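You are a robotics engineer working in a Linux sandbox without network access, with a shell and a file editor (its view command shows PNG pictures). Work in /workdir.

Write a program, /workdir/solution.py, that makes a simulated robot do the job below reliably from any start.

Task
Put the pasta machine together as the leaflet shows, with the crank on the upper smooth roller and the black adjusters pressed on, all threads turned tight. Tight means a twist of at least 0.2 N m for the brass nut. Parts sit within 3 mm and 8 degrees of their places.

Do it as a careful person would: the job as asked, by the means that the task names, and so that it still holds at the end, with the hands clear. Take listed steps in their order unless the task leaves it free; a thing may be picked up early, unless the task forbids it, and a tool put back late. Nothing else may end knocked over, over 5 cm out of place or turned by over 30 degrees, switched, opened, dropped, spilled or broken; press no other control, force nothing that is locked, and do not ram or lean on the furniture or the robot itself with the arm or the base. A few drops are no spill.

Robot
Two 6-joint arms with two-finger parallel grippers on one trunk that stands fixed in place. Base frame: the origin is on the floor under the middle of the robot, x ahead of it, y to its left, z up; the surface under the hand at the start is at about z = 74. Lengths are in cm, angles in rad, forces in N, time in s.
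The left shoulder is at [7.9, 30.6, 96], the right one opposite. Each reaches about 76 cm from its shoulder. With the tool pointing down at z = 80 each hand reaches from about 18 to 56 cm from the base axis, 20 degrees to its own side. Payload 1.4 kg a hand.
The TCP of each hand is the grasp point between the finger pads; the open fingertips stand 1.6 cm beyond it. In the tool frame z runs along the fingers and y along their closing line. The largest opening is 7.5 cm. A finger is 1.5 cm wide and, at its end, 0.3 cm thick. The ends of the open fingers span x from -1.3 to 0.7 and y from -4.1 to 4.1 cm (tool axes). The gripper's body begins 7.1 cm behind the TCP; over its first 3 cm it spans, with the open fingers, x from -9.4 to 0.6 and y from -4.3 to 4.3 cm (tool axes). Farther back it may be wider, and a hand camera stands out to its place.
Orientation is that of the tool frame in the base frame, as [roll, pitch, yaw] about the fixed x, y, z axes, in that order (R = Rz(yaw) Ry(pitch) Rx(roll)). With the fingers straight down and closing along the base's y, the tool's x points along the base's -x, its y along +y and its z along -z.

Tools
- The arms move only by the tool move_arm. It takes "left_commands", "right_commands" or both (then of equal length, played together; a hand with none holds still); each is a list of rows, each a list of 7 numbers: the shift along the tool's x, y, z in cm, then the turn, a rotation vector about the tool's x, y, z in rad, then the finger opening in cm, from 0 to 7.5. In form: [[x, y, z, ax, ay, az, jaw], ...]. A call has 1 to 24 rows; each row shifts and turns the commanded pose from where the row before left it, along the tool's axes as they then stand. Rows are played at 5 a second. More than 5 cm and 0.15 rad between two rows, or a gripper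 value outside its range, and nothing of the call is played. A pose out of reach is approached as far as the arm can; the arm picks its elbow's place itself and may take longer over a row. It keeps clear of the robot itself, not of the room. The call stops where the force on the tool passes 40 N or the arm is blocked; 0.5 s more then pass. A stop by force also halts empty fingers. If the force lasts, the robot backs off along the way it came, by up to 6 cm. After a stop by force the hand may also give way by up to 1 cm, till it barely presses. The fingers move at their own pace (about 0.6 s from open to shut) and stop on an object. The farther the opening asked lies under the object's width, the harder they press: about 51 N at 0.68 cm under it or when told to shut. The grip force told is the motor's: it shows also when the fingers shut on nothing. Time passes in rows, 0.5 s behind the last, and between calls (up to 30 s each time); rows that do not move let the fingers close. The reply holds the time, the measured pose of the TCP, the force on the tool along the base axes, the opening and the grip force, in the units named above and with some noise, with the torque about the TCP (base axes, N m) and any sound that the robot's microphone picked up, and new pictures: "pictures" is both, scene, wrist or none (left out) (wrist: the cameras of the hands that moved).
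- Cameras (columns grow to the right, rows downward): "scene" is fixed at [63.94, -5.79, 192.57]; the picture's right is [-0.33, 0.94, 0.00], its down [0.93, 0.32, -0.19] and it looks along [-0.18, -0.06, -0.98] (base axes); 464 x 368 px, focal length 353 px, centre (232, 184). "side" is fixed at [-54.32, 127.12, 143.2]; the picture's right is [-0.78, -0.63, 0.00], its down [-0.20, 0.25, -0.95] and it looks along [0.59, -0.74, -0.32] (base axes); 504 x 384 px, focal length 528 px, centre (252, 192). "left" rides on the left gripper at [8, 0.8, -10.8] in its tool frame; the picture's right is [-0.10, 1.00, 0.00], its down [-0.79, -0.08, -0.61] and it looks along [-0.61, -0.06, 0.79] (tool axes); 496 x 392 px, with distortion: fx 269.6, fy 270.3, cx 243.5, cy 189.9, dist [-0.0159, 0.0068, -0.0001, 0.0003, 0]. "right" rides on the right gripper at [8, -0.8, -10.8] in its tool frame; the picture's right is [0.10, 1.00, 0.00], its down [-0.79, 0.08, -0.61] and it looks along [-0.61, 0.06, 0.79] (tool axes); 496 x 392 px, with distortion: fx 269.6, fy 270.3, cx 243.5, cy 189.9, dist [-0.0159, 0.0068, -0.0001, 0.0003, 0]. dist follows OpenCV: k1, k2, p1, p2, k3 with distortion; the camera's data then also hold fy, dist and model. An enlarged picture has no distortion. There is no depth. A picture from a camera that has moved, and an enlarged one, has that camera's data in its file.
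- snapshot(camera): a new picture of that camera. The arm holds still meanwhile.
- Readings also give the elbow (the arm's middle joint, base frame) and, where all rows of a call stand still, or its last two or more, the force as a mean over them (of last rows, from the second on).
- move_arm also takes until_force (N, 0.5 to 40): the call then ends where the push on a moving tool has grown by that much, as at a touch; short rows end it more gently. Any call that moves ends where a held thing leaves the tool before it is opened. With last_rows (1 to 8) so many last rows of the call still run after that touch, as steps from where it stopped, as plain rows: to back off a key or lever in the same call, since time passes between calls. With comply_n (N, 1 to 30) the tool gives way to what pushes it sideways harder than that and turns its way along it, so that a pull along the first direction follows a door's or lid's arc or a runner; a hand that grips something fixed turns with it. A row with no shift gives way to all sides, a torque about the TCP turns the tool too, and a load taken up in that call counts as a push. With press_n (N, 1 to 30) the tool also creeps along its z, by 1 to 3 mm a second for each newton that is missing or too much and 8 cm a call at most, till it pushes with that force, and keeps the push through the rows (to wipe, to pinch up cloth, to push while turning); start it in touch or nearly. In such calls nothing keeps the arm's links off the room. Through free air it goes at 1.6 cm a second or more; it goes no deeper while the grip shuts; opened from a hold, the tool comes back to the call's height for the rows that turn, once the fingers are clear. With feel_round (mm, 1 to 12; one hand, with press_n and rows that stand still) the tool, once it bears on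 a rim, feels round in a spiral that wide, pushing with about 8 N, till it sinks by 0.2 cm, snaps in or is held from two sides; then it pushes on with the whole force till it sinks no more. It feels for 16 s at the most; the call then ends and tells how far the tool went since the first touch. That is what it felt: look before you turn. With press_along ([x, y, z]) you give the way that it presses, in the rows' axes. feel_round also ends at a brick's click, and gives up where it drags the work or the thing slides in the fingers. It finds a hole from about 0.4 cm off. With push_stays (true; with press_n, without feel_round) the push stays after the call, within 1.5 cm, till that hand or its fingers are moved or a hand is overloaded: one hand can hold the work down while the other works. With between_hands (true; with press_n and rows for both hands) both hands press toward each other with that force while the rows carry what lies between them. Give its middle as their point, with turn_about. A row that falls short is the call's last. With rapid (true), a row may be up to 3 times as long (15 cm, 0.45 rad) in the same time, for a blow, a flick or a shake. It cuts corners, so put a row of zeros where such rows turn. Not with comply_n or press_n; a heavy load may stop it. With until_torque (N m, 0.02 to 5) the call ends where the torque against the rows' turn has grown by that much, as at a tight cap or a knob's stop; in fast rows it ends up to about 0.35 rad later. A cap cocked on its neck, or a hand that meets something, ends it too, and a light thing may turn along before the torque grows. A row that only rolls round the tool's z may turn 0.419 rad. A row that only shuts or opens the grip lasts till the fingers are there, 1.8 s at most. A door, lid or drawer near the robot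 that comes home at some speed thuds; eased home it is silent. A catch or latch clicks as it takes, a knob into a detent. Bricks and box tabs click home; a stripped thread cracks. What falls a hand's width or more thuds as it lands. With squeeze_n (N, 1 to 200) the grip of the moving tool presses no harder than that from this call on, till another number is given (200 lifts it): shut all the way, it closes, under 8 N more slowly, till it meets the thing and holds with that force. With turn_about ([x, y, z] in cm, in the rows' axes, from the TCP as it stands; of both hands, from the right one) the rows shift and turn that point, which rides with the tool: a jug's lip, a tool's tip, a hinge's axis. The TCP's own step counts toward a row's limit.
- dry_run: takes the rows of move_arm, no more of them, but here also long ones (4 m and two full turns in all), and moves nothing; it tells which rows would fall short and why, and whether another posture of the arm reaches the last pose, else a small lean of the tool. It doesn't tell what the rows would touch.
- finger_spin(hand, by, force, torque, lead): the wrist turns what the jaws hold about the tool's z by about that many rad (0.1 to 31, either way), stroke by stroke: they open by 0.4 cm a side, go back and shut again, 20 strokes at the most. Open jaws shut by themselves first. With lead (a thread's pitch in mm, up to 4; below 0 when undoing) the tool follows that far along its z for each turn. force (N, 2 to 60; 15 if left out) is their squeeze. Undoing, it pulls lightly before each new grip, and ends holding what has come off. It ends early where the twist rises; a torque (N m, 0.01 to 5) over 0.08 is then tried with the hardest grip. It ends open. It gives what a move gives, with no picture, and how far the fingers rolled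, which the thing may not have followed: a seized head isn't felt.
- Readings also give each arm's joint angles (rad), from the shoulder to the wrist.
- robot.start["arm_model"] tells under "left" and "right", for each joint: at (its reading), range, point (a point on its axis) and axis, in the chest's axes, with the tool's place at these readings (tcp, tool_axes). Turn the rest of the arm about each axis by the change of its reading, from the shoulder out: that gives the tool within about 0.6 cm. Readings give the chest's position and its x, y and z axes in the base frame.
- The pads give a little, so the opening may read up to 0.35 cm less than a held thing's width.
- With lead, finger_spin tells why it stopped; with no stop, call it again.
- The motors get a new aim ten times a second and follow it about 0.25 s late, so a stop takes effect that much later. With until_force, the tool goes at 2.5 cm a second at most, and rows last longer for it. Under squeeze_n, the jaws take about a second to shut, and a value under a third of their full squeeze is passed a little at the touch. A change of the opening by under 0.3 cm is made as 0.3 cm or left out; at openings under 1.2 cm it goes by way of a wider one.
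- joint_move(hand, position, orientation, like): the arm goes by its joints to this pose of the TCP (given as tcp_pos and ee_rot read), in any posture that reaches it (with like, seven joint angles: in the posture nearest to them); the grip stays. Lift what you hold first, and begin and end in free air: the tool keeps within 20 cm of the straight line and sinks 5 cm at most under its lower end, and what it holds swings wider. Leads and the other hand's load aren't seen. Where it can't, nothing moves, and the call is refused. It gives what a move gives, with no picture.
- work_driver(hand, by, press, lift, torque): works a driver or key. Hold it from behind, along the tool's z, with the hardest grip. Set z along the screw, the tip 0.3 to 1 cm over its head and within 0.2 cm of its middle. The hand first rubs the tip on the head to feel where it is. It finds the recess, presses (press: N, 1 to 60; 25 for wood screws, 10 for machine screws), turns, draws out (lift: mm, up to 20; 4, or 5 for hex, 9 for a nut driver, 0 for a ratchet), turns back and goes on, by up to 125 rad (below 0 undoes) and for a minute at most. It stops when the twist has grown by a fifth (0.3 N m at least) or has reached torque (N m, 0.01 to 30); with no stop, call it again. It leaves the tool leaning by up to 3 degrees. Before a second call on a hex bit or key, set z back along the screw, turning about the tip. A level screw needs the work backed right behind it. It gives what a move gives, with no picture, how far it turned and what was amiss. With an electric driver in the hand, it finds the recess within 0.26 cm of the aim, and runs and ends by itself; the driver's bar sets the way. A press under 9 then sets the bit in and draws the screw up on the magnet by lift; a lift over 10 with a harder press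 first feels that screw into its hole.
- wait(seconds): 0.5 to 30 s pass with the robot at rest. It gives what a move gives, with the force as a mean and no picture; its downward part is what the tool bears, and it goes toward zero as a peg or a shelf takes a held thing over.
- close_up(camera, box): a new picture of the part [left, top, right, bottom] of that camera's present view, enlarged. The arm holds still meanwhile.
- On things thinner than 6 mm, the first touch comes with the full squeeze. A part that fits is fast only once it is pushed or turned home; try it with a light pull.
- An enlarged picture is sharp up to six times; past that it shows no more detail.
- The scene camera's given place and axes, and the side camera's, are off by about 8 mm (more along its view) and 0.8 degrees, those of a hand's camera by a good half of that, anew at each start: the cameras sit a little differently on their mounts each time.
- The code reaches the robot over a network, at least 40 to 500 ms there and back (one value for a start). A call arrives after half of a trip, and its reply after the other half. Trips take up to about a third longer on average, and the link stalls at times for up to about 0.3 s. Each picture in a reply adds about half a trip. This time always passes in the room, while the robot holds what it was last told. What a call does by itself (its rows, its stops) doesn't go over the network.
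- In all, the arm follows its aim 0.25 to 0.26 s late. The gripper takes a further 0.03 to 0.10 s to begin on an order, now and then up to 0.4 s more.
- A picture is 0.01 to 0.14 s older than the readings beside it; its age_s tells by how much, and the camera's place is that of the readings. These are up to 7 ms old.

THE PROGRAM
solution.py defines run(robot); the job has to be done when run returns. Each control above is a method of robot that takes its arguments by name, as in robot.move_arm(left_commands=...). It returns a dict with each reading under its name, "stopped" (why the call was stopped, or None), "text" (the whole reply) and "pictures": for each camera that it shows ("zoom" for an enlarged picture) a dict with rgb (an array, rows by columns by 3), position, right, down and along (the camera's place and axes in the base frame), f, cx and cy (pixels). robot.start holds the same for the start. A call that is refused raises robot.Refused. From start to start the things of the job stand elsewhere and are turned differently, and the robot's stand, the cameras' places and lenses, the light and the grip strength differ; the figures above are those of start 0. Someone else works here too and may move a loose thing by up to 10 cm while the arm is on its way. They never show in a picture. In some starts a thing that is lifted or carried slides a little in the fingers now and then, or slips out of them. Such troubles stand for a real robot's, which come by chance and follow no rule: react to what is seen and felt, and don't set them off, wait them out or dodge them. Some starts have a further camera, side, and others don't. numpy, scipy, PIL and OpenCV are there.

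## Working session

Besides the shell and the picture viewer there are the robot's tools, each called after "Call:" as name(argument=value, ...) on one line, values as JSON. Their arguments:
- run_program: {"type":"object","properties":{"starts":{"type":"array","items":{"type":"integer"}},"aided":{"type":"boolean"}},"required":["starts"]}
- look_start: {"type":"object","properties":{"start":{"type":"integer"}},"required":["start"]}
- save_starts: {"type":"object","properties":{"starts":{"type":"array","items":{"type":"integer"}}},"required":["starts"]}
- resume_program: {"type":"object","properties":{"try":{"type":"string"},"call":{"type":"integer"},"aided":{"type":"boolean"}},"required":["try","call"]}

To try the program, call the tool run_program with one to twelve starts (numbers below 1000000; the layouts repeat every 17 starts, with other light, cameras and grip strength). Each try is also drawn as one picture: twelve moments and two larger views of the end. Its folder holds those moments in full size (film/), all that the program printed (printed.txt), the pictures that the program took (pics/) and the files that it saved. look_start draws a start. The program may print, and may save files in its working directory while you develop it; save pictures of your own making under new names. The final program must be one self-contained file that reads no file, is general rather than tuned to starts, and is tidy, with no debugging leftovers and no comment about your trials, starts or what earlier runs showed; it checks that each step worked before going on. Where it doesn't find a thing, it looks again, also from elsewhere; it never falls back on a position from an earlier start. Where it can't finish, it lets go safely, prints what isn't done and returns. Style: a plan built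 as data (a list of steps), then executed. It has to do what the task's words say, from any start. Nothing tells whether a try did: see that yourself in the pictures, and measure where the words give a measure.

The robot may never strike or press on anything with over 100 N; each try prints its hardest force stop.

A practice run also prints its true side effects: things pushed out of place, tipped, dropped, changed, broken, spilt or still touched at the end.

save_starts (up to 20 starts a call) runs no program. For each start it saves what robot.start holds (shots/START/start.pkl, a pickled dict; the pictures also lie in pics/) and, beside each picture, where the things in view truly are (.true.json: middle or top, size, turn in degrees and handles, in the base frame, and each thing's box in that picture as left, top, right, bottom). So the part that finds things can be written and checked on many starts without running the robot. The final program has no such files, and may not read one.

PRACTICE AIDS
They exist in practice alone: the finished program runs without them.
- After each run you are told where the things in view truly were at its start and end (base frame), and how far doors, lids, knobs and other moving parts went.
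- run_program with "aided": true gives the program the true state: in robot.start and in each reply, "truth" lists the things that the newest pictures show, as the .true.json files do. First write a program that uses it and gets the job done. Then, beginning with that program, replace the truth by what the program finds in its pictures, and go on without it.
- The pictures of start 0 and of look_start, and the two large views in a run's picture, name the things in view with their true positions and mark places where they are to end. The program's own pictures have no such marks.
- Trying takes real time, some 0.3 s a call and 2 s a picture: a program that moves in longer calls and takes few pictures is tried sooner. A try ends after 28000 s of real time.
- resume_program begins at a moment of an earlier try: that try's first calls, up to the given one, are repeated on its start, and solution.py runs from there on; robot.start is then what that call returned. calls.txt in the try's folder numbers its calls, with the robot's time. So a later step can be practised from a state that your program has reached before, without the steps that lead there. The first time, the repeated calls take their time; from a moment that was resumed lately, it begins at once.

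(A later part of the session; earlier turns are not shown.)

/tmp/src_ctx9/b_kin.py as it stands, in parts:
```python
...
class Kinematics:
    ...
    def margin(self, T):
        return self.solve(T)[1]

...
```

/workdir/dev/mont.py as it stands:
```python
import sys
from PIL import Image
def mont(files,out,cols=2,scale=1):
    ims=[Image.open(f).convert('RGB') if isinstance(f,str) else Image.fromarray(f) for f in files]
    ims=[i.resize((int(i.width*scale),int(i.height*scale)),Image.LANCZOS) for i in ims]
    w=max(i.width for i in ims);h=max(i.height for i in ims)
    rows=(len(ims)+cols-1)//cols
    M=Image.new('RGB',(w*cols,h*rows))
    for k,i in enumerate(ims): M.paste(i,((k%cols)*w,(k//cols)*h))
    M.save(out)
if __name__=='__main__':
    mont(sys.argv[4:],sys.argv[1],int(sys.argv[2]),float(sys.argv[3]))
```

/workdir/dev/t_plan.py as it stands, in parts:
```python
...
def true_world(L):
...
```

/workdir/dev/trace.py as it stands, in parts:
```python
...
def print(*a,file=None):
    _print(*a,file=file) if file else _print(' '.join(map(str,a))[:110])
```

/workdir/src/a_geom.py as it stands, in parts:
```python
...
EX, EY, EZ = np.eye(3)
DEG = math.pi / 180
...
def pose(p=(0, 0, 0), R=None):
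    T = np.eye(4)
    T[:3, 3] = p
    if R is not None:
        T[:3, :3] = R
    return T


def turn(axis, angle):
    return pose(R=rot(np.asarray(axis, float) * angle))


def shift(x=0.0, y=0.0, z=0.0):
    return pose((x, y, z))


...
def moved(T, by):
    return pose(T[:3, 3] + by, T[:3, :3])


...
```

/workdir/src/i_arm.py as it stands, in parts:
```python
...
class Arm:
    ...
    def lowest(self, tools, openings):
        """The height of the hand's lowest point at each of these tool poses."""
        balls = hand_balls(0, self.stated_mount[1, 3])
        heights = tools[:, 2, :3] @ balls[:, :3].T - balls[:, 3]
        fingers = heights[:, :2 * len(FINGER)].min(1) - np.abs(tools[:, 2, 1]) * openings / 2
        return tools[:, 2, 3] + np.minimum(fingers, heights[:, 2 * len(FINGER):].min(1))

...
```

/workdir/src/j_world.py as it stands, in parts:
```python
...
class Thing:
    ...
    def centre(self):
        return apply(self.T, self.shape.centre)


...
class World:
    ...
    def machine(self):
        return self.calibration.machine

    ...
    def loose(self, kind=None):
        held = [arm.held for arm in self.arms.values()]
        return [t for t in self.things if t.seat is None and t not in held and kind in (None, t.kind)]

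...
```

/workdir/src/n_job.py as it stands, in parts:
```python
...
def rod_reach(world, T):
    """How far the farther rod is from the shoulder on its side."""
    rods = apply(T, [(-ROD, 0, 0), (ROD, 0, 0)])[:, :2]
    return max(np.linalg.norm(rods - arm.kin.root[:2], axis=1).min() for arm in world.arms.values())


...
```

```bash
cd /workdir; cat dev/trace.py; cat src/i_arm.py
```

```text
import pickle, sys, os, traceback
np.set_printoptions(precision=2,suppress=True,linewidth=200)
cv2.setNumThreads(1)
_LOG=open('log.txt','w',buffering=1); _REC=open('rec.pkl','wb'); _T0=time.time(); _N=[0,0,0.0]
def trace(*a): print('c%d p%d t%.0f'%tuple(_N),*a,file=_LOG)
def record(*a): pickle.dump(a,_REC); _REC.flush()
class Counted:
    def __init__(s,r): s.r=r; s.start=r.start; s.Refused=r.Refused
    def __getattr__(s,n):
        def call(**k):
            _N[0]+=1; out=getattr(s.r,n)(**k); _N[1]+=bool(out.get('pictures')); _N[2]=out.get('time',_N[2])
            odd=[l for l in out.get('text','').split('\n') if l and not l.startswith(('time','left_','right_','chest','stops so','left joints','right joints','picture','zoom','camera'))]
            if odd and n!='close_up' and n!='snapshot': trace('TEXT',odd,repr(out.get('heard')))
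            return out
        return call
def _names():
    d={id(v):k for k,v in globals().items() if isinstance(v,(type,Kind,Shape)) and getattr(v,'__module__',__name__)==__name__}
    d.update({id(v.shape):k+'.shape' for k,v in globals().items() if isinstance(v,Kind)}); d.update({id(s):'SEATS[%d]'%k for k,s in enumerate(SEATS)}); return d
def checkpoint(world,tag):
    if isinstance(tag,list): world._done=tag; tag=len(tag)
    names=_names()
    class P(pickle.Pickler):
        def persistent_id(s,o): return 'ROBOT' if o is world.robot else names.get(id(o))
        def reducer_override(s,o):
            return (getattr,(type(o),'__new__')) if False else NotImplemented
    with open('state_%d.pkl'%_N[0],'wb') as f: P(f,protocol=1).dump(world)
    trace('CHECKPOINT',tag,'real %.0f cpu %.0f'%(time.time()-_T0,time.process_time()))
def restore(robot,f):
    class U(pickle.Unpickler):
        def persistent_load(s,n): return robot if n=='ROBOT' else eval(n)
    return U(open(f,'rb')).load()
_run=run
def main(robot): _run(robot)
def resume(robot,f):
    world=restore(robot,f); plan=make_plan(); carry_out(world,plan,{plan[k] for k in world._done})
def run(robot):
    try: main(Counted(robot))
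    except Exception: trace(traceback.format_exc()); print('CRASH')
    import resource; trace('END real %.0f cpu %.0f rss %d'%(time.time()-_T0,time.process_time(),resource.getrusage(0).ru_maxrss/1024))
def snap(tag,view,bodies):
    os.makedirs('ov',exist_ok=True); im=view.rgb[:,:,::-1].copy(); bl=Solids((b.shape,b.T) for b in bodies)
    for b in bodies:
        if b.matched:
            e=view.visible(b.shape,b.T,bl,250)
            for p in view.project(apply(b.T,e[:,:3])): cv2.circle(im,(int(p[0]*8),int(p[1]*8)),5,(255,255,0),-1,cv2.LINE_AA,3)
    cv2.imwrite('ov/%04d_%s.jpg'%(_N[0],tag.replace(' ','_')),im)
    names=_names()
    pickle.dump(dict(rgb=cv2.imencode('.jpg',view.rgb,[cv2.IMWRITE_JPEG_QUALITY,96,cv2.IMWRITE_JPEG_SAMPLING_FACTOR,cv2.IMWRITE_JPEG_SAMPLING_FACTOR_444])[1],f=view.f,c=view.c,size=view.size,T=view.T,
        bodies=[(names.get(id(b.shape)) or b.shape.solid_list,b.T,b.matched) for b in bodies]),open('ov/%04d_%s.pkl'%(_N[0],tag.replace(' ','_')),'wb'))
def record_view(v):
    w=copy.copy(v); w.maps={}; w.paints=None; d=dict(w.__dict__); d['rgb']=cv2.imencode('.jpg',v.rgb,[cv2.IMWRITE_JPEG_QUALITY,97,cv2.IMWRITE_JPEG_SAMPLING_FACTOR,cv2.IMWRITE_JPEG_SAMPLING_FACTOR_444])[1]
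    pickle.dump(d,open('view_%d.pkl'%_N[0],'wb'))
_print=print
def print(*a,file=None):
    _print(*a,file=file) if file else _print(' '.join(map(str,a))[:110])
# ---------------------------------------------------------------- the arms

class Friction:
    """Learns how far each joint's command has to lead it, from the lead that is left when the joint stops."""

    LOCAL = np.array([1.5, 2.5, 2.5, 2.5, 2.0, 2.0]) * 1e-3

    def __init__(self):
        base, per_load = np.array([6, 9, 8, 19, 15, 14]) * 1e-3, np.array([0, 1.7, 1.6, 4, 4, 0]) * 1e-3
        self.terms = np.stack([base, per_load, *np.zeros((3, 6))], 1)
        self.P = np.array([np.diag(np.square([0.3 * b, 0.3 * p, 0.5 * p, l, l])) for b, p, l in zip(base, per_load, self.LOCAL)])
        self.posture = np.zeros(6)

    @staticmethod
    def features(way, torque):
        return np.stack([way, way * np.abs(torque), torque, way, np.ones(6)], 1)

    def lead(self, way, torque):
        return (self.terms * self.features(way, torque)).sum(1)

    def learn(self, q, way, torque, lead):
        keep = np.ones(5)
        keep[3:] = math.exp(-0.03 - np.linalg.norm(q - self.posture) / 0.6)
        self.posture, self.terms = q, self.terms * keep
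        self.P = self.P * np.outer(keep, keep) + np.eye(5) * (1 - keep ** 2) * self.LOCAL[:, None, None] ** 2
        surprise = lead - self.lead(way, torque)
        for j, row in enumerate(self.features(way, torque)):
            if way[j]:
                pull = self.P[j] @ row
                total = row @ pull + 0.8e-3 ** 2
                total = max(total, surprise[j] ** 2 / 16)
                self.terms[j] += pull * surprise[j] / total
                self.P[j] -= np.outer(pull, pull) / total


class Arm:
    """One arm: where it truly is, and commands that take it to true poses in spite of friction."""

    def __init__(self, robot, hand, calibration):
        self.robot, self.hand, self.calibration = robot, hand, calibration
        self.kin, self.friction = Kinematics(robot.start, hand), Friction()
        self.command = read_pose(robot.start, hand)
        self.lens = robot.start["pictures"][hand]
        self.stated_mount = inv(self.command) @ camera_pose(self.lens)
        self.jaw, self.load, self.adrift, self.calls, self.heard = WIDEST, 0.0, True, 0, ""
        self.held, self.hold, self.gripped, self.partner = None, None, None, None
        self.note(robot.start)

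    def note(self, reply):
        """Takes in the readings of a reply; pose and joint readings together are steadier than either."""
        q, T = read_joints(reply, self.hand), read_pose(reply, self.hand)
        weights = np.repeat([1 / 0.01, 1 / 1e-3], 3)
        J = self.kin.jacobian(q, T[:3, 3]) * weights[:, None]
        self.read = q + np.linalg.solve(J.T @ J + np.eye(6) / 0.4e-3 ** 2, J.T @ (weights * offset_of(T, self.kin.forward(q))))
        self.width, self.reply = reply[self.hand + "_grip_width"], reply
        self.aim = self.kin.solve(self.command)[0][0]
        self.torque = self.kin.holding_torque(self.read) + STIFFNESS * (self.aim - self.read)

    @property
    def q(self):
        return self.read + self.calibration.error(self.hand, self.torque)

    @property
    def tool(self):
        return self.kin.forward(self.q)

    @property
    def mount(self):
        return self.calibration.mount(self.hand, self.stated_mount)

    @property
    def camera(self):
        return self.tool @ self.mount

    @property
    def grasp(self):
        """The held thing's pose in the tool frame."""
        return self.mount @ self.hold

    def solids(self):
        """Shapes and poses of the arm, its hand and what that holds."""
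        held = [(self.held.shape, self.tool @ self.grasp)] if self.held else []
        joints = [self.kin.root, *self.kin.solve(self.tool)[2][0]]
        return [(hand_shape(self.width), self.tool), (WRIST, self.tool), *map(limb, joints, joints[1:]), *held]

    def lowest(self, tools, openings):
        """The height of the hand's lowest point at each of these tool poses."""
        balls = hand_balls(0, self.stated_mount[1, 3])
        heights = tools[:, 2, :3] @ balls[:, :3].T - balls[:, 3]
        fingers = heights[:, :2 * len(FINGER)].min(1) - np.abs(tools[:, 2, 1]) * openings / 2
        return tools[:, 2, 3] + np.minimum(fingers, heights[:, 2 * len(FINGER):].min(1))

    def balls(self, tools, opening):
        """Centres (n, balls, 3) and radii of the balls that fill hand and arm at these tool poses."""
        tools, own = np.reshape(tools, (-1, 4, 4)), hand_balls(opening, self.stated_mount[1, 3])
        elbow, wrist, centre = np.moveaxis(self.kin.solve(tools)[2], 1, 0)
        links = [a + s * (b - a) for a, b in ((self.kin.root + 0 * elbow, elbow), (elbow, wrist)) for s in np.linspace(0.2, 1, 5)]
        links = np.stack(links + [(wrist + centre) / 2], 1)
        hand = own[:, :3] @ tools[:, :3, :3].transpose(0, 2, 1) + tools[:, None, :3, 3]
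        return np.concatenate([hand, links], 1), np.concatenate([own[:, 3], np.full(links.shape[1], LINK_RADIUS)])

    def torque_for(self, q, force, point=None):
        """Joint torques with which the hand pushes with this force (N) at a point of the tool frame."""
        at = apply(self.kin.forward(q), (0, 0, 0) if point is None else point)
        return self.kin.jacobian(q, at)[:3].T @ force / 100

    def aims(self, path, force=(0, 0, 0), point=None):
        """Commanded joint angles that make the true ones follow a path, and the way each joint is last driven."""
        stuck, way, aims = self.q, np.zeros(6), []
        for q in path:
            driven = np.abs(q - stuck) > 0.0008
            way = np.where(driven, np.sign(q - stuck), way)
            stuck = np.where(driven, q, stuck)
            own = self.kin.holding_torque(q)
            extra = self.torque_for(q, EZ * self.load) + self.torque_for(q, np.array(force, float), point)
            lead = self.friction.lead(way, own + extra) + extra / STIFFNESS
            aims.append(stuck - self.calibration.error(self.hand, own + STIFFNESS * lead) + lead)
        return aims, way

    def rows(self, aims):
        """Rows that lead the commanded pose through these joint angles."""
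        rows = []
        for q in aims:
            start, goal = self.command, self.kin.forward(np.clip(q, self.kin.least, self.kin.limits[:, 1]))
            distance, angle = gap(start, goal)
            count = math.ceil(max(distance / 4.9, angle / 0.147, 1e-6))
            for k in range(count):
                after = between(start, goal, (k + 1) / count)
                step = inv(self.command) @ after
                rows.append([*step[:3, 3].tolist(), *rotvec(step).tolist(), self.jaw])
                self.command = after
        return rows

    def still(self, count):
        return [[0, 0, 0, 0, 0, 0, self.jaw]] * count

    def halted(self, reply):
        """After a stop the commands of both arms start afresh at about the read poses."""
        for arm in (self, self.partner):
            arm.command, arm.adrift = read_pose(reply, arm.hand), True
            arm.note(reply)

    def play(self, rows, **options):
        for first in range(0, len(rows), 24):
            reply = self.robot.move_arm(**{self.hand + "_commands": rows[first:first + 24]}, **options)
            self.heard, self.calls = self.heard + str(reply.get("heard", "")), self.calls + 1
            if reply["stopped"]:
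                trace("stopped", self.hand, reply["stopped"])
                self.halted(reply)
                if "left the tool" in reply["stopped"]:
                    self.note(self.robot.wait(seconds=1.0))
                return False
            self.adrift |= "out of reach" in reply["text"]
        self.note(reply)
        return True

    def anchor(self):
        """Sets the commanded pose, which creeps off its reckoning over many calls, to a known one; needs free air."""
        here = self.kin.forward(self.read)
        for T in (self.command, here)[int(gap(self.command, here)[0] > 3):]:
            try:
                reply = self.robot.joint_move(hand=self.hand, position=T[:3, 3].tolist(),
                                              orientation=Rotation.from_matrix(T[:3, :3]).as_euler("xyz").tolist())
            except self.robot.Refused:
                continue
            self.command, self.adrift, self.calls = T, False, 0
            return self.note(reply)

    def follow(self, path, free=True, rest=1, force=(0, 0, 0), point=None):
        """Moves along true joint angles; in free air the outcome teaches the friction model."""
        aims, way = self.aims(path, force, point)
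        before = self.q
        done = self.play(self.rows(aims) + self.still(rest))
        if done and free and not self.adrift:
            extra = self.torque_for(self.read, EZ * self.load)
            own = self.kin.holding_torque(self.read) + extra
            lead = self.aim - self.read - extra / STIFFNESS
            record("friction", self.hand, self.read, way, own, lead, self.friction.lead(way, own), self.q - before, path[-1] - self.q, len(path), rest)
            self.friction.learn(self.read, way, own, lead)
        return done

    def line(self, goal, step, start=None):
        start = self.tool if start is None else start
        distance, angle = gap(start, goal)
        count = math.ceil(max(distance, 25 * angle, 0.01) / step)
        shares = np.arange(1, count + 1) / count
        if count > 1:
            shares = np.concatenate([[0.25 / count], shares[:-1], [1 - 0.3 / count, 1]])
        return list(self.kin.solve(np.array([between(start, goal, s) for s in shares]))[0])

    def glide(self, goal, step=1.5, **options):
        return self.follow(self.line(goal, step), **options)

    def miss(self, goal, point=(0, 0, 0)):
        """From a point of the tool frame to where it would be at the goal."""
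        return apply(goal, point) - apply(self.tool, point)

    def reach(self, goal, tolerance, point=(0, 0, 0), tries=3, step=1.0):
        """Glides to a pose through free air, and again while a point of the tool misses its place by too much."""
        for _ in range(tries):
            if not self.glide(goal, step):
                raise Trouble(f"the {self.hand} hand met something")
            record("reach", self.hand, self.miss(goal, point))
            if np.linalg.norm(self.miss(goal, point)) < tolerance:
                break

    def relax(self):
        """Brings the command back to where the arm is, so that it presses on nothing."""
        self.play(self.rows([(self.aim + self.read) / 2, self.read]))

    def grip(self, opening, **options):
        self.jaw = float(np.clip(opening, 0, WIDEST))
        return self.play(self.still(2), **options)


def play_together(rows):
    """Plays rows for both arms at once."""
    length = max(map(len, rows.values())) + 2
    rows = {arm: own + arm.still(length - len(own)) for arm, own in rows.items()}
    leader = next(iter(rows))
    for first in range(0, length, 24):
        reply = leader.robot.move_arm(**{arm.hand + "_commands": own[first:first + 24] for arm, own in rows.items()})
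        if reply["stopped"]:
            return leader.halted(reply)
    for arm in rows:
        arm.note(reply)
```

```bash
cd /workdir; ls runs/050_start99/ov | grep -E "^0(365|436|465)"; python3 dev/mont.py /tmp/m.jpg 3 1.0 runs/050_start99/ov/0365_slide_block.jpg runs/050_start99/ov/0436_slide_block.jpg runs/050_start99/ov/0465_slide_block.jpg; cat dev/t_cal.py | head -40
```

```text
0365_slide_block.jpg
0365_slide_block.pkl
0436_slide_block.jpg
0436_slide_block.pkl
0465_slide_block.jpg
0465_slide_block.pkl
from lib import *
import lib
cv2.setNumThreads(1)
lib.record=lambda *a:None; lib.snap=lambda *a:None; lib.trace=lambda *a:None
def recs(run):
    f=open(f'../runs/{run}/rec.pkl','rb'); out=[]
    try:
        while 1: out.append(pickle.load(f))
    except EOFError: return out
def restore(f):
    class U(pickle.Unpickler):
        def persistent_load(s,n): return None if n=='ROBOT' else eval(n)
        def find_class(s,m,n): return globals()[n] if n in globals() and not m.startswith(('numpy','copy')) else super().find_class(m,n)
    return U(open(f,'rb')).load()
def load_view(f):
    d=pickle.load(open(f,'rb')); v=View.__new__(View); v.rgb=cv2.imdecode(d['rgb'],1); v.f,v.c,v.size,v.T=d['f'],d['c'],d['size'],d['T']; v.maps={}; v.paints=None; return v
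def looks(run):
    L=[l.split() for l in open(f'../runs/{run}/log.txt') if ' sight ' in l]; R=[a for a in recs(run) if a[0]=='sight']; out={}
    for l,a in zip(L,R):
        if a[1]: out[int(l[0][1:])]=a
    return out
def first_state(run): return restore(sorted(glob.glob(f'../runs/{run}/state_*.pkl'),key=lambda f:int(f.split('_')[-1][:-4]))[0])
def broad(run):
    w=first_state(run); res=[]
    for c,a in list(looks(run).items())[:12]:
        v=load_view(f'../runs/{run}/ov/{c:04d}_machine.pkl'); v.T=a[2]; arm=w.arms[a[1][0]]
        others=[(hand_shape(7.5),v.T@inv(arm.mount))]; t0=time.time()
        body=Body(BASE.shape,Unknown(np.eye(4),spread(.6,2.0),(0,0,4))); best=None
        for T in [np.eye(4)]+scatter(v,BASE.shape,np.eye(4),spread(.5,1.8),np.array([0,0,4.]),others):
            b=Body(BASE.shape,Unknown(np.eye(4),spread(.8,2.5),(0,0,4))); b.where.T=T
            fit([(v,None)],[b]+[Body(s,P,matched=False) for s,P in others],(6,4,3,3,2))
            if best is None or b.support>best.support: best=b
        o=best.where.offset
        res.append('%.2f>%.2f(%.1f,%.1f)'%(a[4],best.support,np.linalg.norm(o[:3]),np.linalg.norm(o[3:])/DEG))
    print(run[4:],' '.join(res),'%.1fs'%(time.time()-t0),flush=True)
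def replay(run):
    w=first_state(run); res=[]; t0=time.time(); log=[]
    for t in w.things: t.fell=False
    lib.trace=lambda *a: log.append(a[2].split())
    for c,a in list(looks(run).items())[:12]:
```

View /tmp/m.jpg

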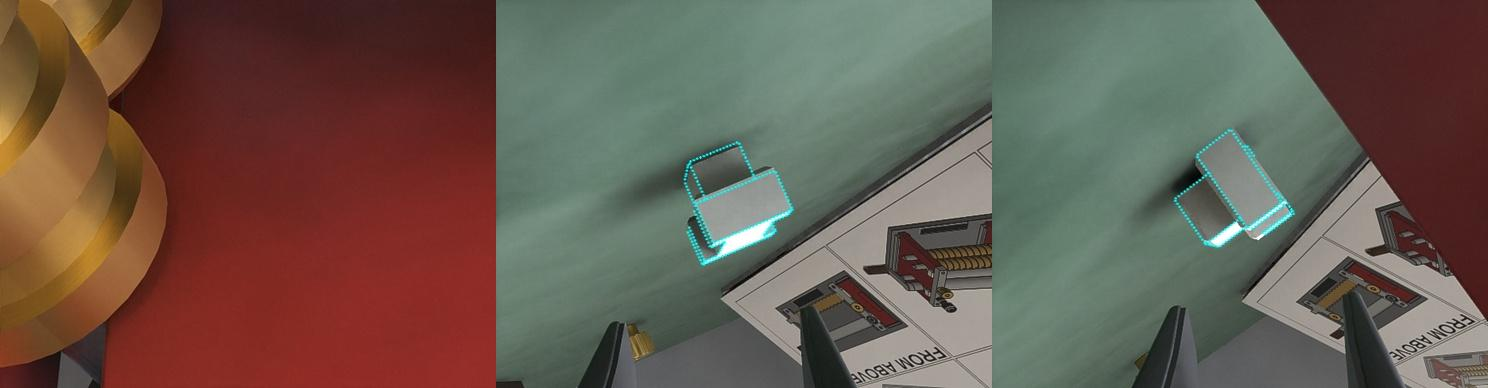

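```bash
cd /workdir; cat src/d_tool.py; grep -n "def block_shape" -A14 src/d_parts.py; grep -n "def nut_shape" -A8 src/d_parts.py;  grep -n "def adjuster_shape" -A8 src/d_parts.py; sed -n 1,177p src/c_shape.py | grep -n "def \|^class "
```

```text
# ---------------------------------------------------------------- the gripper

FIN_Z = (-4.8, -4.0, -3.0, -2.0, -1.0, 0.0, 1.6)
FIN_BACK = (-8.6, -6.4, -4.9, -3.8, -2.9, -2.0, -0.6)
FIN_THICK = (2.9, 2.4, 1.9, 1.35, 0.85, 0.5, 0.3)
FIN_FRONT, WIDEST, LINK_RADIUS = 0.65, 7.5, 4.8


def finger_balls():
    """Balls (x, y, z, radius) that fill one finger, with its inner face at y = 0."""
    balls = []
    for z in (1.45, 0.95, 0.35, -0.35, -1.15, -2.05, -3.05, -4.2):
        radius = np.interp(z, FIN_Z, FIN_THICK) / 2
        front, back = FIN_FRONT - radius, np.interp(z, FIN_Z, FIN_BACK) + radius
        balls += [(x, radius, z, radius) for x in np.linspace(back, front, 1 + math.ceil((front - back) / max(0.6, 1.5 * radius)))]
    return np.array(balls)


FINGER = finger_balls()
PALM = np.array([(x, y, -7.2, 1.45) for x in np.linspace(-8.3, -0.6, 5) for y in np.linspace(-3.2, 3.2, 4)]
                + [(-4.4, 0, -10.5, 3.3), (-4.4, 0, -13.5, 3.4), (-4.4, 0, -16.6, 3.9)] + [(x, 0, -12.3, 1.0) for x in (0, 2, 4, 6)])
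WRIST = Shape().block((-8.6, -0.2), (-4.2, 4.2), (-26, -8.3)).block((-0.2, 10), (-2, 2), (-13.6, -10.4)).finish()


def hand_shape(opening):
    """The gripper as it hides things from its own camera."""
    s = Shape().block((-9.4, 0.6), (-4.4, 4.4), (-8.3, -6.1))
    levels = (1.7, 0.8, 0.0, -1.0, -2.0, -3.0, -4.0, -6.2)
    for front, rear in zip(levels, levels[1:]):
        for side in (-1, 1):
            across = side * (opening / 2 - 0.08), side * (opening / 2 + np.interp(rear, FIN_Z, FIN_THICK) + 0.1)
            s.block((np.interp(rear, FIN_Z, FIN_BACK), FIN_FRONT + 0.1), across, (rear, front))
    return s.finish()


def limb(a, b):
    """Shape and pose of the link between two joints."""
    shape = Shape().rod(2, (0, 0), -4, np.linalg.norm(b - a) + 4, LINK_RADIUS).finish()
    return shape, pose(a, Rotation.align_vectors([b - a], [EZ])[0].as_matrix())


def hand_balls(opening, camera_y=0.0):
    right = FINGER + (0, opening / 2, 0, 0)
    return np.vstack([right, right * (1, -1, 1, 1), PALM, (8.5, camera_y, -11.8, 1.55)])
42:def block_shape(long=1.2, inner=0.73, waist=0.6, wide=0.94, tall=1.91, under=1.0, foot=0.71):
43-    """Origin under the middle; x across the frame that it straddles."""
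44-    half = [(long, -wide), (long, wide), (inner, wide), (inner, waist)]
45-    half += [(-x, y) for x, y in half[:1:-1]]
46-    outline = half + [(-x, -y) for x, y in half]
47-    s = Shape(0.08).prism(2, outline, under, tall, (False, True), False)
48-    s.box((-foot, foot), (-waist, waist), (0, under), caps=(True, False)).block((-long, long), (-waist, waist), (under, tall))
49-    for side in (-1, 1):
50-        x = sorted((side * inner, side * long))
51-        s.box(x, (-wide, wide), (under, tall), caps=(False, False))
52-        s.line((side * long, -wide, under), (side * long, wide, under), side * EX, -EZ)
53-    return s.tint(WHITE, (-0.8, 0, 0.8), (-0.3, 0.3), tall).finish()
54-
55-
56-def with_pin(s):
69:def nut_shape(neck=0.8, neck_r=0.8, radius=1.22, tall=1.9, bore=0.42):
70-    s = Shape(0.08).rod(2, (0, 0), 0, neck, neck_r, (True, False)).rod(2, (0, 0), neck, tall, radius)
71-    return s.hole(2, (0, 0), tall, bore).hole(2, (0, 0), 0, bore, -1).tint(BRASS, (-0.6, 0.6), (-0.6, 0.6), 1.5).finish()
72-
73-
74-def guard_shape(deep=1.6, wide=5.8, tall=9.0, wall=0.3, grip_a=-1.32, grip_b=-0.38, grip_y=2.5, top=10.8):
75-    """Origin under the middle; open toward +x."""
76-    s = Shape(0.2).prism(2, [(-deep, -wide), (deep, -wide), (deep, wide), (-deep, wide)], 0, tall, (False, True))
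77-    s.line((-deep, -wide, 0), (-deep, wide, 0), -EX, -EX)
85:def adjuster_shape(stem=2.0, stem_r=0.75, radius=1.15, tall=3.4):
86-    """Origin at the mouth of the socket; z toward the knob."""
87-    s = Shape(0.08).rod(2, (0, 0), 0, stem, stem_r, (True, False)).rod(2, (0, 0), stem, tall, radius)
88-    return s.tint(BLACK, 0, 0, (0.4, 1.2)).tint(BLACK, (-0.5, 0.5), (-0.5, 0.5), 2.8).finish()
89-
90-
91-def crank_shape(hub=3.2, hub_r=0.95, bore=0.65, seam=2.1, arm=2.7, arm_w=0.6, throw=5.5, over=6.25, grip_r=1.0, end=8.0):
92-    """Origin at the mouth of the socket; x along the axle, the arm toward -z."""
93-    s = Shape(0.12).rod(0, (0, 0), 0, hub, hub_r).hole(0, (0, 0), 0, bore, -1).circle(0, (0, 0), seam, hub_r, (1, 0))
7:class Shape:
10:    def __init__(self, spacing=0.2):
14:    def tint(self, paint, x=0.0, y=0.0, z=0.0):
20:    def block(self, x, y, z):
25:    def line(self, a, b, n1, n2, count=None, soft=False):
34:    def prism(self, axis, outline, low, high, caps=(True, True), sides=True, soft=False):
48:    def box(self, x, y, z, **which):
52:    def circle(self, axis, centre, level, radius, n1=(0, 1), n2=(1, 0), soft=False):
63:    def rod(self, axis, centre, low, high, radius, rims=(True, True), outline=True, bevel=0.0):
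76:    def hole(self, axis, centre, level, radius, sign=1):
79:    def finish(self):
96:    def surface(self, spacing):
108:    def contour(self, eye):
127:class Solids:
130:    def __init__(self, placed):
137:    def hidden(self, eye, points, slack=0.12):
161:    def distance(self, points, within=4.0):
```

```bash
cd /workdir/dev; cat > /tmp/far.py <<'E'
from t_plan import *
for L in range(17):
    w=true_world(L); out=[]
    for t in w.loose():
        if not t.kind.grips: continue
        r=min(np.linalg.norm(a.kin.root[:2]-t.centre[:2]) for a in w.arms.values())
        if r>61: out.append('%s %.0f(%.0f,%.0f)'%(t.kind.name.split()[-1],r,*t.centre[:2]))
    print(L,'base',w.machine[:2,3].round(),'%.0f'%rod_reach(w,w.machine),' '.join(out))
E
PYTHONPATH=. python3 /tmp/far.py
```

```text
Traceback (most recent call last):
  File "/tmp/far.py", line 1, in <module>
    from t_plan import *
  File "/workdir/dev/t_plan.py", line 1, in <module>
    from lib import *
  File "/workdir/dev/lib.py", line 3, in <module>
    exec(compile(open(_f).read(),_f,'exec'),globals())
    ~~~~^^^^^^^^^^^^^^^^^^^^^^^^^^^^^^^^^^^^^^^^^^^^^^
  File "/workdir/src/a_geom.py", line 7, in <module>
    import cv2
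ModuleNotFoundError: No module named 'cv2'
```

```bash
cd /workdir/dev; echo $PYTHONPATH; cp /tmp/far.py t_far.py; python3 t_far.py
```

```text
0 base [50. -7.] 52 guard 63(62,-1) block 62(66,-14) roller 62(68,21)
1 base [59. 12.] 64 bar 64(66,-6)
2 base [46.  1.] 46 
3 base [57.  4.] 57 
4 base [46.  7.] 49 
5 base [51. -4.] 52 guard 63(64,-3) block 63(66,8)
6 base [52.  9.] 55 guard 64(66,7)
7 base [51. -2.] 52 guard 69(68,-1) block 64(66,7)
8 base [46.  6.] 48 nut 62(62,-3) adjuster 62(64,-9)
9 base [51.  9.] 55 guard 64(64,3) block 66(72,32)
10 base [50.  9.] 54 block 62(62,3) bar 65(67,-7)
11 base [50. -1.] 49 guard 62(66,15) nut 63(66,-11)
12 base [63.  8.] 62 guard 68(74,35)
13 base [55.  0.] 53 guard 63(68,20) frame 61(67,-29) block 63(66,9) block 65(68,-9) block 69(70,5) block 72(73,-5)
14 base [55.  5.] 56 guard 66(70,17) block 68(67,1) block 71(77,29) roller 64(68,43) nut 66(71,-26)
15 base [50.  1.] 49 guard 65(64,-1) block 64(67,10) roller 65(71,28)
16 base [55.  6.] 57 guard 69(71,8) frame 63(68,-18) frame 62(68,-24) nut 69(70,-4)
```

```bash
cd /workdir/dev; cat > t_q.py <<'E'
from t_plan import *
w=true_world(13); arm=w.arms['right']; print(arm.kin.limits)
root=arm.kin.root
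rs=np.arange(55,80,.25)
def reach(bank,pitch,op=3.2,h=1.6,m=.02):
    best=(0,0)
    for yaw in range(0,360,10):
        R=turn(EZ,yaw*DEG)@pose((0,0,0),np.diag([-1.,1,-1]))@turn(EX,bank*DEG)@turn(EY,-pitch*DEG)@shift(z=-1.2)
        Ts=np.array([moved(R,(root[0]+r,root[1],74+h)) for r in rs])
        low=arm.lowest(Ts[:1],np.array([op]))[0]-74
        ok=arm.kin.margin(Ts)>m
        if ok.any() and rs[ok].max()>best[0]: best=(rs[ok].max(),yaw)
    return best,low
for bank in (0,10,20,31,45,60,70):
    print(bank,['%d: %.1f y%d l%.1f'%(p,*reach(bank,p)[0],reach(bank,p)[1]) for p in (0,20,35,42,50,54,57,60)])
E
python3 t_q.py
```

```text
[[-2.583  3.019]
 [-1.536  2.059]
 [ 0.035  3.054]
 [-1.536  1.536]
 [ 0.035  3.107]
 [-2.059  2.059]]
0 ['0: 0.0 y0 l1.2', '20: 57.2 y0 l1.0', '35: 63.8 y0 l1.0', '42: 66.8 y0 l0.9', '50: 69.5 y0 l0.9', '54: 70.8 y0 l0.8', '57: 71.8 y0 l0.0', '60: 72.5 y0 l-0.8']
10 ['0: 58.5 y110 l0.9', '20: 59.0 y30 l0.7', '35: 64.5 y20 l0.7', '42: 67.2 y20 l0.6', '50: 69.8 y10 l0.6', '54: 71.0 y10 l0.6', '57: 72.0 y10 l0.1', '60: 72.8 y10 l-0.7']
20 ['0: 62.5 y110 l0.6', '20: 62.8 y60 l0.5', '35: 66.5 y40 l0.4', '42: 68.5 y30 l0.4', '50: 70.8 y20 l0.3', '54: 71.8 y20 l0.3', '57: 72.5 y20 l0.3', '60: 73.2 y20 l-0.5']
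31 ['0: 66.8 y110 l0.3', '20: 66.8 y70 l0.2', '35: 69.2 y50 l0.1', '42: 70.8 y40 l0.1', '50: 72.2 y30 l0.1', '54: 73.0 y30 l0.1', '57: 73.5 y20 l0.1', '60: 74.0 y20 l-0.3']
45 ['0: 71.5 y110 l0.0', '20: 71.5 y80 l-0.1', '35: 72.8 y60 l-0.1', '42: 73.5 y50 l-0.2', '50: 74.2 y40 l-0.2', '54: 74.8 y40 l-0.2', '57: 75.0 y40 l-0.2', '60: 75.2 y30 l-0.2']
60 ['0: 74.8 y100 l-0.2', '20: 74.8 y80 l-0.3', '35: 75.2 y60 l-0.3', '42: 75.5 y60 l-0.3', '50: 75.8 y50 l-0.4', '54: 75.8 y40 l-0.4', '57: 75.8 y40 l-0.4', '60: 76.0 y40 l-0.5']
70 ['0: 75.8 y100 l-0.5', '20: 76.0 y80 l-0.5', '35: 76.0 y70 l-0.7', '42: 76.0 y60 l-0.8', '50: 76.0 y50 l-1.0', '54: 76.0 y50 l-1.1', '57: 76.0 y40 l-1.2', '60: 76.0 y40 l-1.2']
```

```bash
cd /workdir; sed -n 1,150p src/m_seat.py
```

```text
# ---------------------------------------------------------------- seating a part in the machine

class Seat:
    """Where a part belongs in the machine's frame, and the straight way in.

    gates are the heights over the seat at which the part can catch (at the first also by ledge lower), rest is the
    height to which it sinks by itself, shy is an offset that keeps it off its neighbours till the last gate,
    push lists the forces that send it home, and rolls are the turns about the way in with which it is put on.
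    A watched seat takes only such grips as let the hand's camera see the machine."""

    def __init__(self, name, kind, T, gates, out=EZ, ledge=0.0, rest=0.0, shy=(0, 0, 0), most_lean=math.pi, push=(), rolls=(0.0,), watched=True):
        self.name, self.kind, self.T, self.gates, self.out, self.ledge, self.watched = name, kind, T, gates, out, ledge, watched
        self.rest, self.shy, self.most_lean, self.push = rest, np.array(shy, float), most_lean, push
        self.entries = [T @ turn(out, roll) for roll in rolls]

    def stations(self, world, thing, holder=None):
        way = world.machine[:3, :3] @ self.out * (self.gates[0] + HOVER)
        most_lean = self.most_lean + 8 * DEG * bool(holder)
        return [Station(world, thing, world.machine @ T, way, True, self.watched, most_lean, holder) for T in self.entries]


HOVER = 1.2
PROBES = [math.sqrt(max(0, k - 2)) * np.array([math.cos(2.4 * k), math.sin(2.4 * k)]) for k in range(32)]


def fetch(world, seat):
    """Gets a part for this seat into a hand that can seat it, regripping on the table if need be."""
    for arm in world.arms.values():
        if arm.held:
            look_at_held(world, arm)
            T = handiest(seat.stations(world, arm.held, arm), world.obstacles()) if arm.held.kind is seat.kind else None
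            if T is not None:
                return use(world, arm), T
            put_away(world, arm)
    is_found = lambda least: any(t.score > least for t in world.loose(seat.kind))
    if not is_found(0.6):
        look_over_table(world)
    if not is_found(0.6 if seat.kind in world.fallen or any(kind is seat.kind for kind, _ in world.refuted) else 0.0):
        search_closely(world, seat.kind)
    for thing in in_the_way(world, world.machine, [t for t in world.loose() if t.fell and t.score > 0.6]):
        set_aside(world, thing)
    for _ in range(10):
        things, options = sorted(world.loose(seat.kind), key=lambda t: t.score < 0.6), []
        if not things:
            raise Trouble(f"no {seat.kind.name} is in sight")
        for thing in things:
            chain = plan_move(world, thing, seat.stations(world, thing))
            if chain:
                price = len(chain) + chain[0][0].best[chain[0][1]] / 8 + 3 * (thing.score < 0.6)
                options.append((price, len(options), thing, chain))
                if price < 2:
                    break
        if not options:
            make_room(world, things)
            continue
        _, _, thing, chain = min(options)
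        start, column, station = chain[0]
        arm, T, grip = start.choice(column)
        if pick(world, use(world, arm), thing, T, grip):
            if station.final:
                return arm, station.choice(column)[1]
            put_down(world, arm, station.choice(column)[1])
    raise Trouble(f"no grip works for the {seat.kind.name}")


class Seating:
    """A held part on its way into a seat."""

    def __init__(self, world, arm, seat, T):
        self.world, self.arm, self.seat, self.thing = world, arm, seat, arm.held
        wanted = inv(world.machine) @ T
        self.T = min((seat.kind.twin_nearest(entry, wanted) for entry in seat.entries), key=lambda entry: gap(entry, wanted)[1])
        self.hold, self.width = arm.hold, arm.width
        self.across = np.array([axis for axis in np.eye(3) if not axis @ seat.out])
        self.target, self.bias, self.tapped, self.highest = np.zeros(3), np.zeros(3), None, {}

    def tool(self, height, aside=(0, 0, 0), twist=0.0):
        """The tool's pose with the part at this height over its seat."""
        T = nudge(self.T, np.concatenate([height * self.seat.out + aside, twist * self.seat.out]))
        return self.world.machine @ T @ inv(self.arm.grasp)

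    @property
    def place(self):
        """The offset of the part's tip from its seat, in the machine's axes."""
        return (inv(self.world.machine) @ self.arm.tool @ self.arm.grasp)[:3, 3] - self.T[:3, 3]

    @property
    def height(self):
        return self.place @ self.seat.out

    @property
    def aside(self):
        return self.place - self.height * self.seat.out

    @property
    def tilt(self):
        return rotvec(inv(self.world.machine) @ self.arm.tool @ self.arm.grasp @ inv(self.T))

    def picture(self):
        """A picture of the part and its seat, already used to place the machine."""
        world, arm = self.world, self.arm
        around = apply(world.machine, self.T[:3, 3] + np.array([(x, y, z) for x in (-4, 4) for y in (-6, 6) for z in (-3, 2)]))
        view = world.close_up(arm, np.vstack([apply(arm.tool @ arm.grasp, arm.held.shape.corners), around]), 1.0)
        if not world.sight_machine(arm, view):
            seen = world.shows_machine(arm, arm.tool[None])[0] and look_at_machine(world, arm) or look_at_machine(world, None)
            if self.seat.watched and not seen:
                raise Trouble("the machine is not where it was")
            view.T = arm.camera
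        return view

    def fit_part(self, view, offset, along, sideways):
        """Fits the part near this offset from its seat, with given doubts along its way in and across it."""
        world, arm = self.world, self.arm
        T = arm.tool @ arm.grasp
        T = pose(apply(world.machine, self.T[:3, 3] + offset), T[:3, :3])
        cov = spread(np.where(self.seat.out, along, sideways), 1.5, world.machine)
        return world.sight_held(arm, view, [T], cov, T[:3, 3])

    def look_in_touch(self, gate):
        """A part that rests on a gate is at a known height; seen from above, that tells its distance from the camera."""
        view, ray = self.picture(), self.sight
        slope = ray @ self.seat.out
        body = self.fit_part(view, self.place, 0.15, 0.15)
        if abs(slope) > 0.3:
            resting = self.fit_part(view, self.place + ray * (gate - self.height) / slope, 0.05 + 0.01 * self.seat.kind.shape.radius, 0.2)
            body = resting if resting.support > body.support - 0.05 else body
        if body.support > 0.45:
            self.arm.hold = inv(view.T) @ body.T
        trace("  in touch", self.place, self.tilt / DEG)

    def move(self, heights, aside, twist=0.0, step=0.6, **options):
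        path, start = [], self.arm.tool
        for height in np.atleast_1d(heights):
            path += self.arm.line(self.tool(height, aside, twist), step, start)
            start = self.tool(height, aside, twist)
        done = self.arm.follow(path, **{"free": False, **options})
        check_hold(self.world, self.arm)
        trace("  move", np.array(heights), aside, "%.1f" % (twist / DEG), "->", self.place, self.tilt / DEG, self.arm.reply[self.arm.hand + "_wrist_force"])
        return done

    def approach(self):
        travel(self.world, self.arm, self.tool(self.seat.gates[0] + HOVER, self.seat.shy), rest=2)
        check_hold(self.world, self.arm)
        look_at_held(self.world, self.arm, freedom=0.5, view=self.picture())
        tools = np.array([self.tool(self.seat.rest), self.tool(self.seat.gates[0])])
        room = clearance(self.world, self.arm, tools, self.arm.width, self.world.obstacles())
        trace("approach room", room, self.arm.kin.margin(tools), self.place, self.tilt / DEG)
        if room.min() < -0.25 or self.arm.kin.margin(tools).min() < -0.01:
            raise Trouble(f"{self.seat.name} has shifted too far in the fingers")
        if np.linalg.norm(self.aside - self.seat.shy) > 0.6 or np.linalg.norm(self.tilt) > 5 * DEG:
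```

```bash
cd /workdir; sed -n 150,384p src/m_seat.py
```

```text
        if np.linalg.norm(self.aside - self.seat.shy) > 0.6 or np.linalg.norm(self.tilt) > 5 * DEG:
            self.move(self.seat.gates[0] + HOVER, self.seat.shy, free=True, rest=2)
            look_at_held(self.world, self.arm, freedom=0.5, view=self.picture())
        self.hold, self.arm.heard = self.arm.hold, ""

    @property
    def is_beside(self):
        return np.linalg.norm(self.aside) > (1.5 if self.seat.kind is GUARD else 0.8)

    def foot(self, gate):
        """The lowest height at which the part can catch on a gate."""
        return gate - self.seat.ledge * (gate == self.seat.gates[0])

    def is_past(self, gate):
        floor = max(g for g in (*self.seat.gates, self.seat.rest) if g < gate)
        return self.height < self.foot(gate) - min(0.55 * (gate - floor), 0.7) and not self.is_beside

    @property
    def sight(self):
        """The camera's line of sight to the part, in the machine's axes."""
        return unit(self.T[:3, 3] + self.place - apply(inv(self.world.machine), self.arm.camera[:3, 3]))

    def probe(self, count):
        """A place on a spiral round the believed one, drawn out along the camera's line of sight."""
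        sight, spot = self.across @ self.sight, PROBES[count] * (0.075 if self.seat.kind.shape.radius > 3 else 0.06)
        return (spot + 0.6 * sight * (spot @ sight)) @ self.across

    def feel_gate(self, gate):
        """Sets the part down off the middle of a gate, so that its height is known well enough to tell a shallow drop."""
        wanted = 0.65 * unit(np.cross(self.seat.out, self.sight))
        for _ in range(3):
            self.move(gate + 0.9, wanted - self.bias, free=True, rest=2)
            self.move([gate + 0.3, gate - 1.0], wanted - self.bias, step=0.45)
            self.bias += 0.65 * (self.aside - wanted)
            if np.linalg.norm(self.aside - wanted) < 0.3:
                self.look_in_touch(gate)
                break
        self.move(gate + 1.0, self.aside)
        self.move(gate + 1.0, -self.bias, free=True)

    def tap(self, gate, count):
        """Sets the part down lightly on a gate, each time at another place round the believed one."""
        first = gate == self.seat.gates[0]
        on_rod = not first and self.seat.kind in (FRAME, BAR)
        twist = PROBES[count][0] / 90 if on_rod else PROBES[-count][1] / 300 * (count > 4 and self.seat.ledge > 0)
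        if first and self.tapped == gate:
            self.bias = np.clip(self.bias + 0.65 * (self.aside - self.target), -1.0, 1.0)
        self.target, self.tapped = self.probe(count), gate
        aside, depth = self.target - self.bias * first, 1.4 + 0.12 * min(count, 12) * on_rod - 0.35 * (self.seat.kind is GUARD)
        if self.is_beside:
            self.move(self.seat.gates[0] + 1.0, self.aside)
        if count:
            self.move(max(gate + (1.0 if first else 0.75), self.height + 0.5), aside, twist, free=first)
        self.sink_to(gate + 0.7, self.seat.shy)
        if first or not self.is_beside:
            self.move([gate + 0.3, self.foot(gate) - depth][int(self.height < gate + 0.3):], aside, twist, 0.45)
            self.press_on(gate, twist)

    def press_on(self, gate, twist):
        """A part that has sunk lower than it rests on a gate, and meets no force, is held up only by its sideways strain."""
        if not (self.is_past(gate) or self.is_beside):
            self.highest[gate] = max(self.highest[gate], self.height)
            force = self.world.machine[:3, :3] @ self.seat.out @ self.arm.reply[self.arm.hand + "_wrist_force"]
            if force < 2.5 and self.height < self.highest[gate] - (gate - self.foot(gate)) - 0.15:
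                self.move(self.height - 1.5, self.aside, twist, 0.45)

    def sink_to(self, height, aside):
        """Lowers the part along its guides; where it sticks, it is eased back and pushed from another side."""
        stalls = 0
        while self.height > height + 0.6 and not self.is_beside:
            before = self.height
            if stalls == 6:
                raise Trouble(f"{self.seat.name} jams")
            if stalls:
                self.move([before + 0.5, before - 2.5][stalls == 1:], self.aside / 2 + 2 * self.probe(stalls + 1), step=0.5)
            else:
                self.move(max(height, before - 3.5), aside, step=0.9)
            stalls = stalls + 1 if self.height > before - 0.25 else 0

    def insert(self):
        """Takes the part home, or else back out."""
        try:
            self.feed()
        except Trouble:
            if self.arm.held:
                self.withdraw()
            raise

    def feed(self):
        taps, self.tapped = dict.fromkeys(self.seat.gates, 0), None
        self.highest = {gate: gate for gate in taps}
        if self.seat.gates[0] - self.seat.rest < 0.8:
            self.feel_gate(self.seat.gates[0])
        while not self.is_past(self.seat.gates[-1]):
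            gate = next(gate for gate in taps if not self.is_past(gate))
            if taps[gate] == len(PROBES):
                raise Trouble(f"{self.seat.name} does not go in")
            self.tap(gate, taps[gate])
            if not self.is_past(gate) and self.seat.kind is GUARD and taps[gate] % 3 == 2:
                self.move(self.height + 0.8, self.seat.shy)
                look_at_held(self.world, self.arm, view=self.picture())
            elif not self.is_past(gate) and (taps[gate] < 3 or taps[gate] % 3 == 0):
                nearest = min((gate, self.foot(gate)), key=lambda height: abs(height - self.height))
                self.look_in_touch(nearest if abs(nearest - self.height) < 0.45 else self.height)
            taps[gate] += 1
        self.sink_to(self.seat.rest + 0.3, self.aside / 2)
        self.arm.load = 0.0
        self.move(self.seat.rest - 1.2, self.aside / 2, step=0.45)
        point, way = self.arm.grasp[:3, 3], -self.world.machine[:3, :3] @ self.seat.out
        self.thing.snapped = press(self.arm, self.tool(self.height - 0.2, self.aside / 2), way, point, self.seat.push)

    def withdraw(self):
        self.arm.relax()
        self.arm.load = self.seat.kind.weight
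        self.move(max(self.height, self.seat.gates[0] + 2 * HOVER), self.aside, step=0.9)

    def release(self):
        self.thing.seat = self.seat.kind.twin_nearest(self.seat.T, self.T)
        self.world.filled[self.seat] = self.thing
        if self.thing not in self.world.things:
            self.world.things.append(self.thing)
        let_go(self.world, self.arm, self.width + RELEASE + 0.1)

    def take_again(self, height):
        """Grips the part anew where it has caught on its way in."""
        world, arm, thing = self.world, self.arm, self.thing
        arm.hold, thing.seat = self.hold, moved(thing.seat, height * self.seat.out)
        travel(world, arm, self.tool(height) @ shift(z=-STAND_OFF), self.width + RELEASE + 0.1, rest=2)
        confirm_machine(world, arm)
        arm.reach(self.tool(height), 0.2, tries=2)
        close_fingers(arm, self.width)
        arm.held, thing.seat = world.filled.pop(self.seat), None
        check_hold(world, arm)
        look_at_held(world, arm, freedom=0.5, view=self.picture())


def measure(world, arm, thing, out=EZ, heights=(0.0,)):
    """How far a hand's camera shows a part out of its seat, and how well the picture bears that out."""
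    poses = [world.machine @ moved(thing.seat, height * out) for height in heights]
    view = world.close_up(arm, apply(poses[0], thing.shape.corners), 4.0)
    rows = world.calibration.hand_rows(arm.hand, arm.kin, arm.q, arm.torque, view.T)
    camera = Unknown(view.T, world.calibration.expect(rows) + spread(0.1, 0.2))
    others = [Body(shape, P) for shape, P in world.built([thing])] + world.riders(arm, camera)
    fit([(view, camera)], others + [Body(thing.shape, poses[0], matched=False)], (16, 12, 8, 5, 3, 2))
    cov = spread(np.where(out, 0.3, 0.04), np.where(out * (thing.kind is CRANK), 5.0, 1.0), world.machine)
    body = None
    for T in poses:
        if body is None or body.support < 0.7:
            other = locate(view, thing.shape, T, cov, T[:3, 3], [(b.shape, b.T) for b in others])
            body = other if body is None or other.support > body.support + 0.05 else body
    offset = (inv(world.machine) @ body.T - thing.seat)[:3, 3]
    trace("measure", thing.kind.name, "support %.2f seen %d" % (body.support, body.seen), offset, world.machine[:3, :3].T @ body.where.offset[3:] / DEG)
    snap("measure", view, others + [body])
    return offset @ out, body.support


def height_in(world, arm, seat, heights, first_look=0):
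    """How far the part stands out of its seat, seen from here or else from other sides."""
    thing, glimpses = world.filled[seat], 0
    for looks in range(first_look, first_look + 4):
        if looks:
            look_from_elsewhere(world, arm, apply(world.machine @ thing.seat, thing.shape.outline), [thing])
            confirm_machine(world, arm)
        height, support = measure(world, arm, thing, seat.out, heights)
        glimpses += support > 0.5
        if support > (0.64 if seat.kind.sure > 0.6 else 0.5) or glimpses == 3:
            thing.proven = height < seat.rest + 0.25
            return height
    world.forget(thing)
    raise Trouble(f"{seat.name} is not in its place")


def is_reversed(world, arm, bar):
    """Whether a seated bar has its pin at the wrong end; it is looked at from the side while that is in doubt."""
    lead = bar.pin[0] - bar.pin[1]
    for _ in range(4):
        if abs(lead) > 0.45:
            break
        look_from_elsewhere(world, arm, apply(world.machine @ bar.seat, bar.shape.outline), [bar])
        view = world.close_up(arm, apply(world.machine @ bar.seat, bar.shape.corners), 3.0)
        if world.sight_machine(arm, view) and abs(unit(view.T[:3, 3] - apply(world.machine, bar.seat[:3, 3])) @ world.machine[:3, 1]) < 0.85:
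            evidence = pin_evidence(view, world.machine @ bar.seat, world.built([bar]) + [(hand_shape(arm.width), arm.tool)])
            lead += evidence[0] - evidence[1]
            trace("pin at seat", evidence, lead)
    return lead < -0.1


def install(world, seat):
    """Fetches a part, puts it into its seat and looks whether it is home."""
    heights = (seat.rest, *seat.gates[-2:])
    is_home = lambda height: height < seat.rest + 0.25 or seat.kind in (NUT, ADJUSTER, CRANK)
    if seat in world.filled:
        if not is_home(height_in(world, use(world, nearest_arm(world, seat)), seat, heights, first_look=1)):
            raise Trouble(f"{seat.name} is stuck on its way in")
        return
    arm, T = fetch(world, seat)
    seating = Seating(world, arm, seat, T)
    for attempt in range(3):
        try:
            if not attempt:
                seating.approach()
            seating.insert()
        except Slipped:
            print(f"{seat.name} has left the fingers")
            if np.linalg.norm(seating.aside) > 3:
                raise
        seating.release()
        height = height_in(world, arm, seat, heights)
        if is_home(height) and not (seat.kind is BAR and is_reversed(world, arm, seating.thing)):
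            return
        seating.take_again(height)
        if is_home(height):
            seating.withdraw()
            arm.hold, arm.held.pin = arm.hold @ FLIPS[1], np.zeros(4)
            raise Trouble(f"{seat.name} is the wrong way round")
    seating.withdraw()
    raise Trouble(f"{seat.name} does not go home")


def nearest_arm(world, seat):
    return min(world.arms.values(), key=lambda arm: np.linalg.norm(arm.tool[:3, 3] - apply(world.machine, seat.T[:3, 3])))


ENDS = (("guard", -ROD), ("crank", ROD))
SEATS = ([Seat(f"the side frame at the {end} end", FRAME, shift(x, 0, 1.2), (12.0, 0.62), watched=False) for end, x in ENDS[::-1]]
         + [Seat(f"the {tier} {kind.name}", kind, shift(0, y, z), (11.95 - z,), ledge=0.55)
            for tier, z in (("lower", 5.5), ("upper", 8.1)) for kind, y in ((SMOOTH, 3.5), (RIBBED, -3.5))]
         + [Seat(f"the {side} slide block at the {end} end", BLOCK, shift(x, y, 8.7), (2.1, 1.1))
            for side, y in (("rear", 3.5), ("front", -3.5)) for end, x in ENDS]
         + [Seat(f"the top bar at the {end} end", BAR, shift(x, 0, 10.8), (2.4, 0.6)) for end, x in ENDS]
         + [Seat(f"the brass nut at the {end} end", NUT, shift(x, 0, 11.95), (1.25,), rest=0.67, most_lean=2 * DEG) for end, x in ENDS]
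         + [Seat("the gear guard", GUARD, shift(-11.3, 0, 1.2), (10.8, 0.62), shy=(-0.3, 0, 0))]
         + [Seat(f"the adjuster at the {end} end", ADJUSTER, shift(x, 3.5, 12.0), (1.0,), most_lean=2 * DEG, push=(5, 10, 15, 20, 24))
            for end, x in ENDS]
         + [Seat("the crank", CRANK, shift(9.1, 3.5, 8.1), (2.1,), out=EX, push=(4,), rolls=(QUARTER, -QUARTER))])
```

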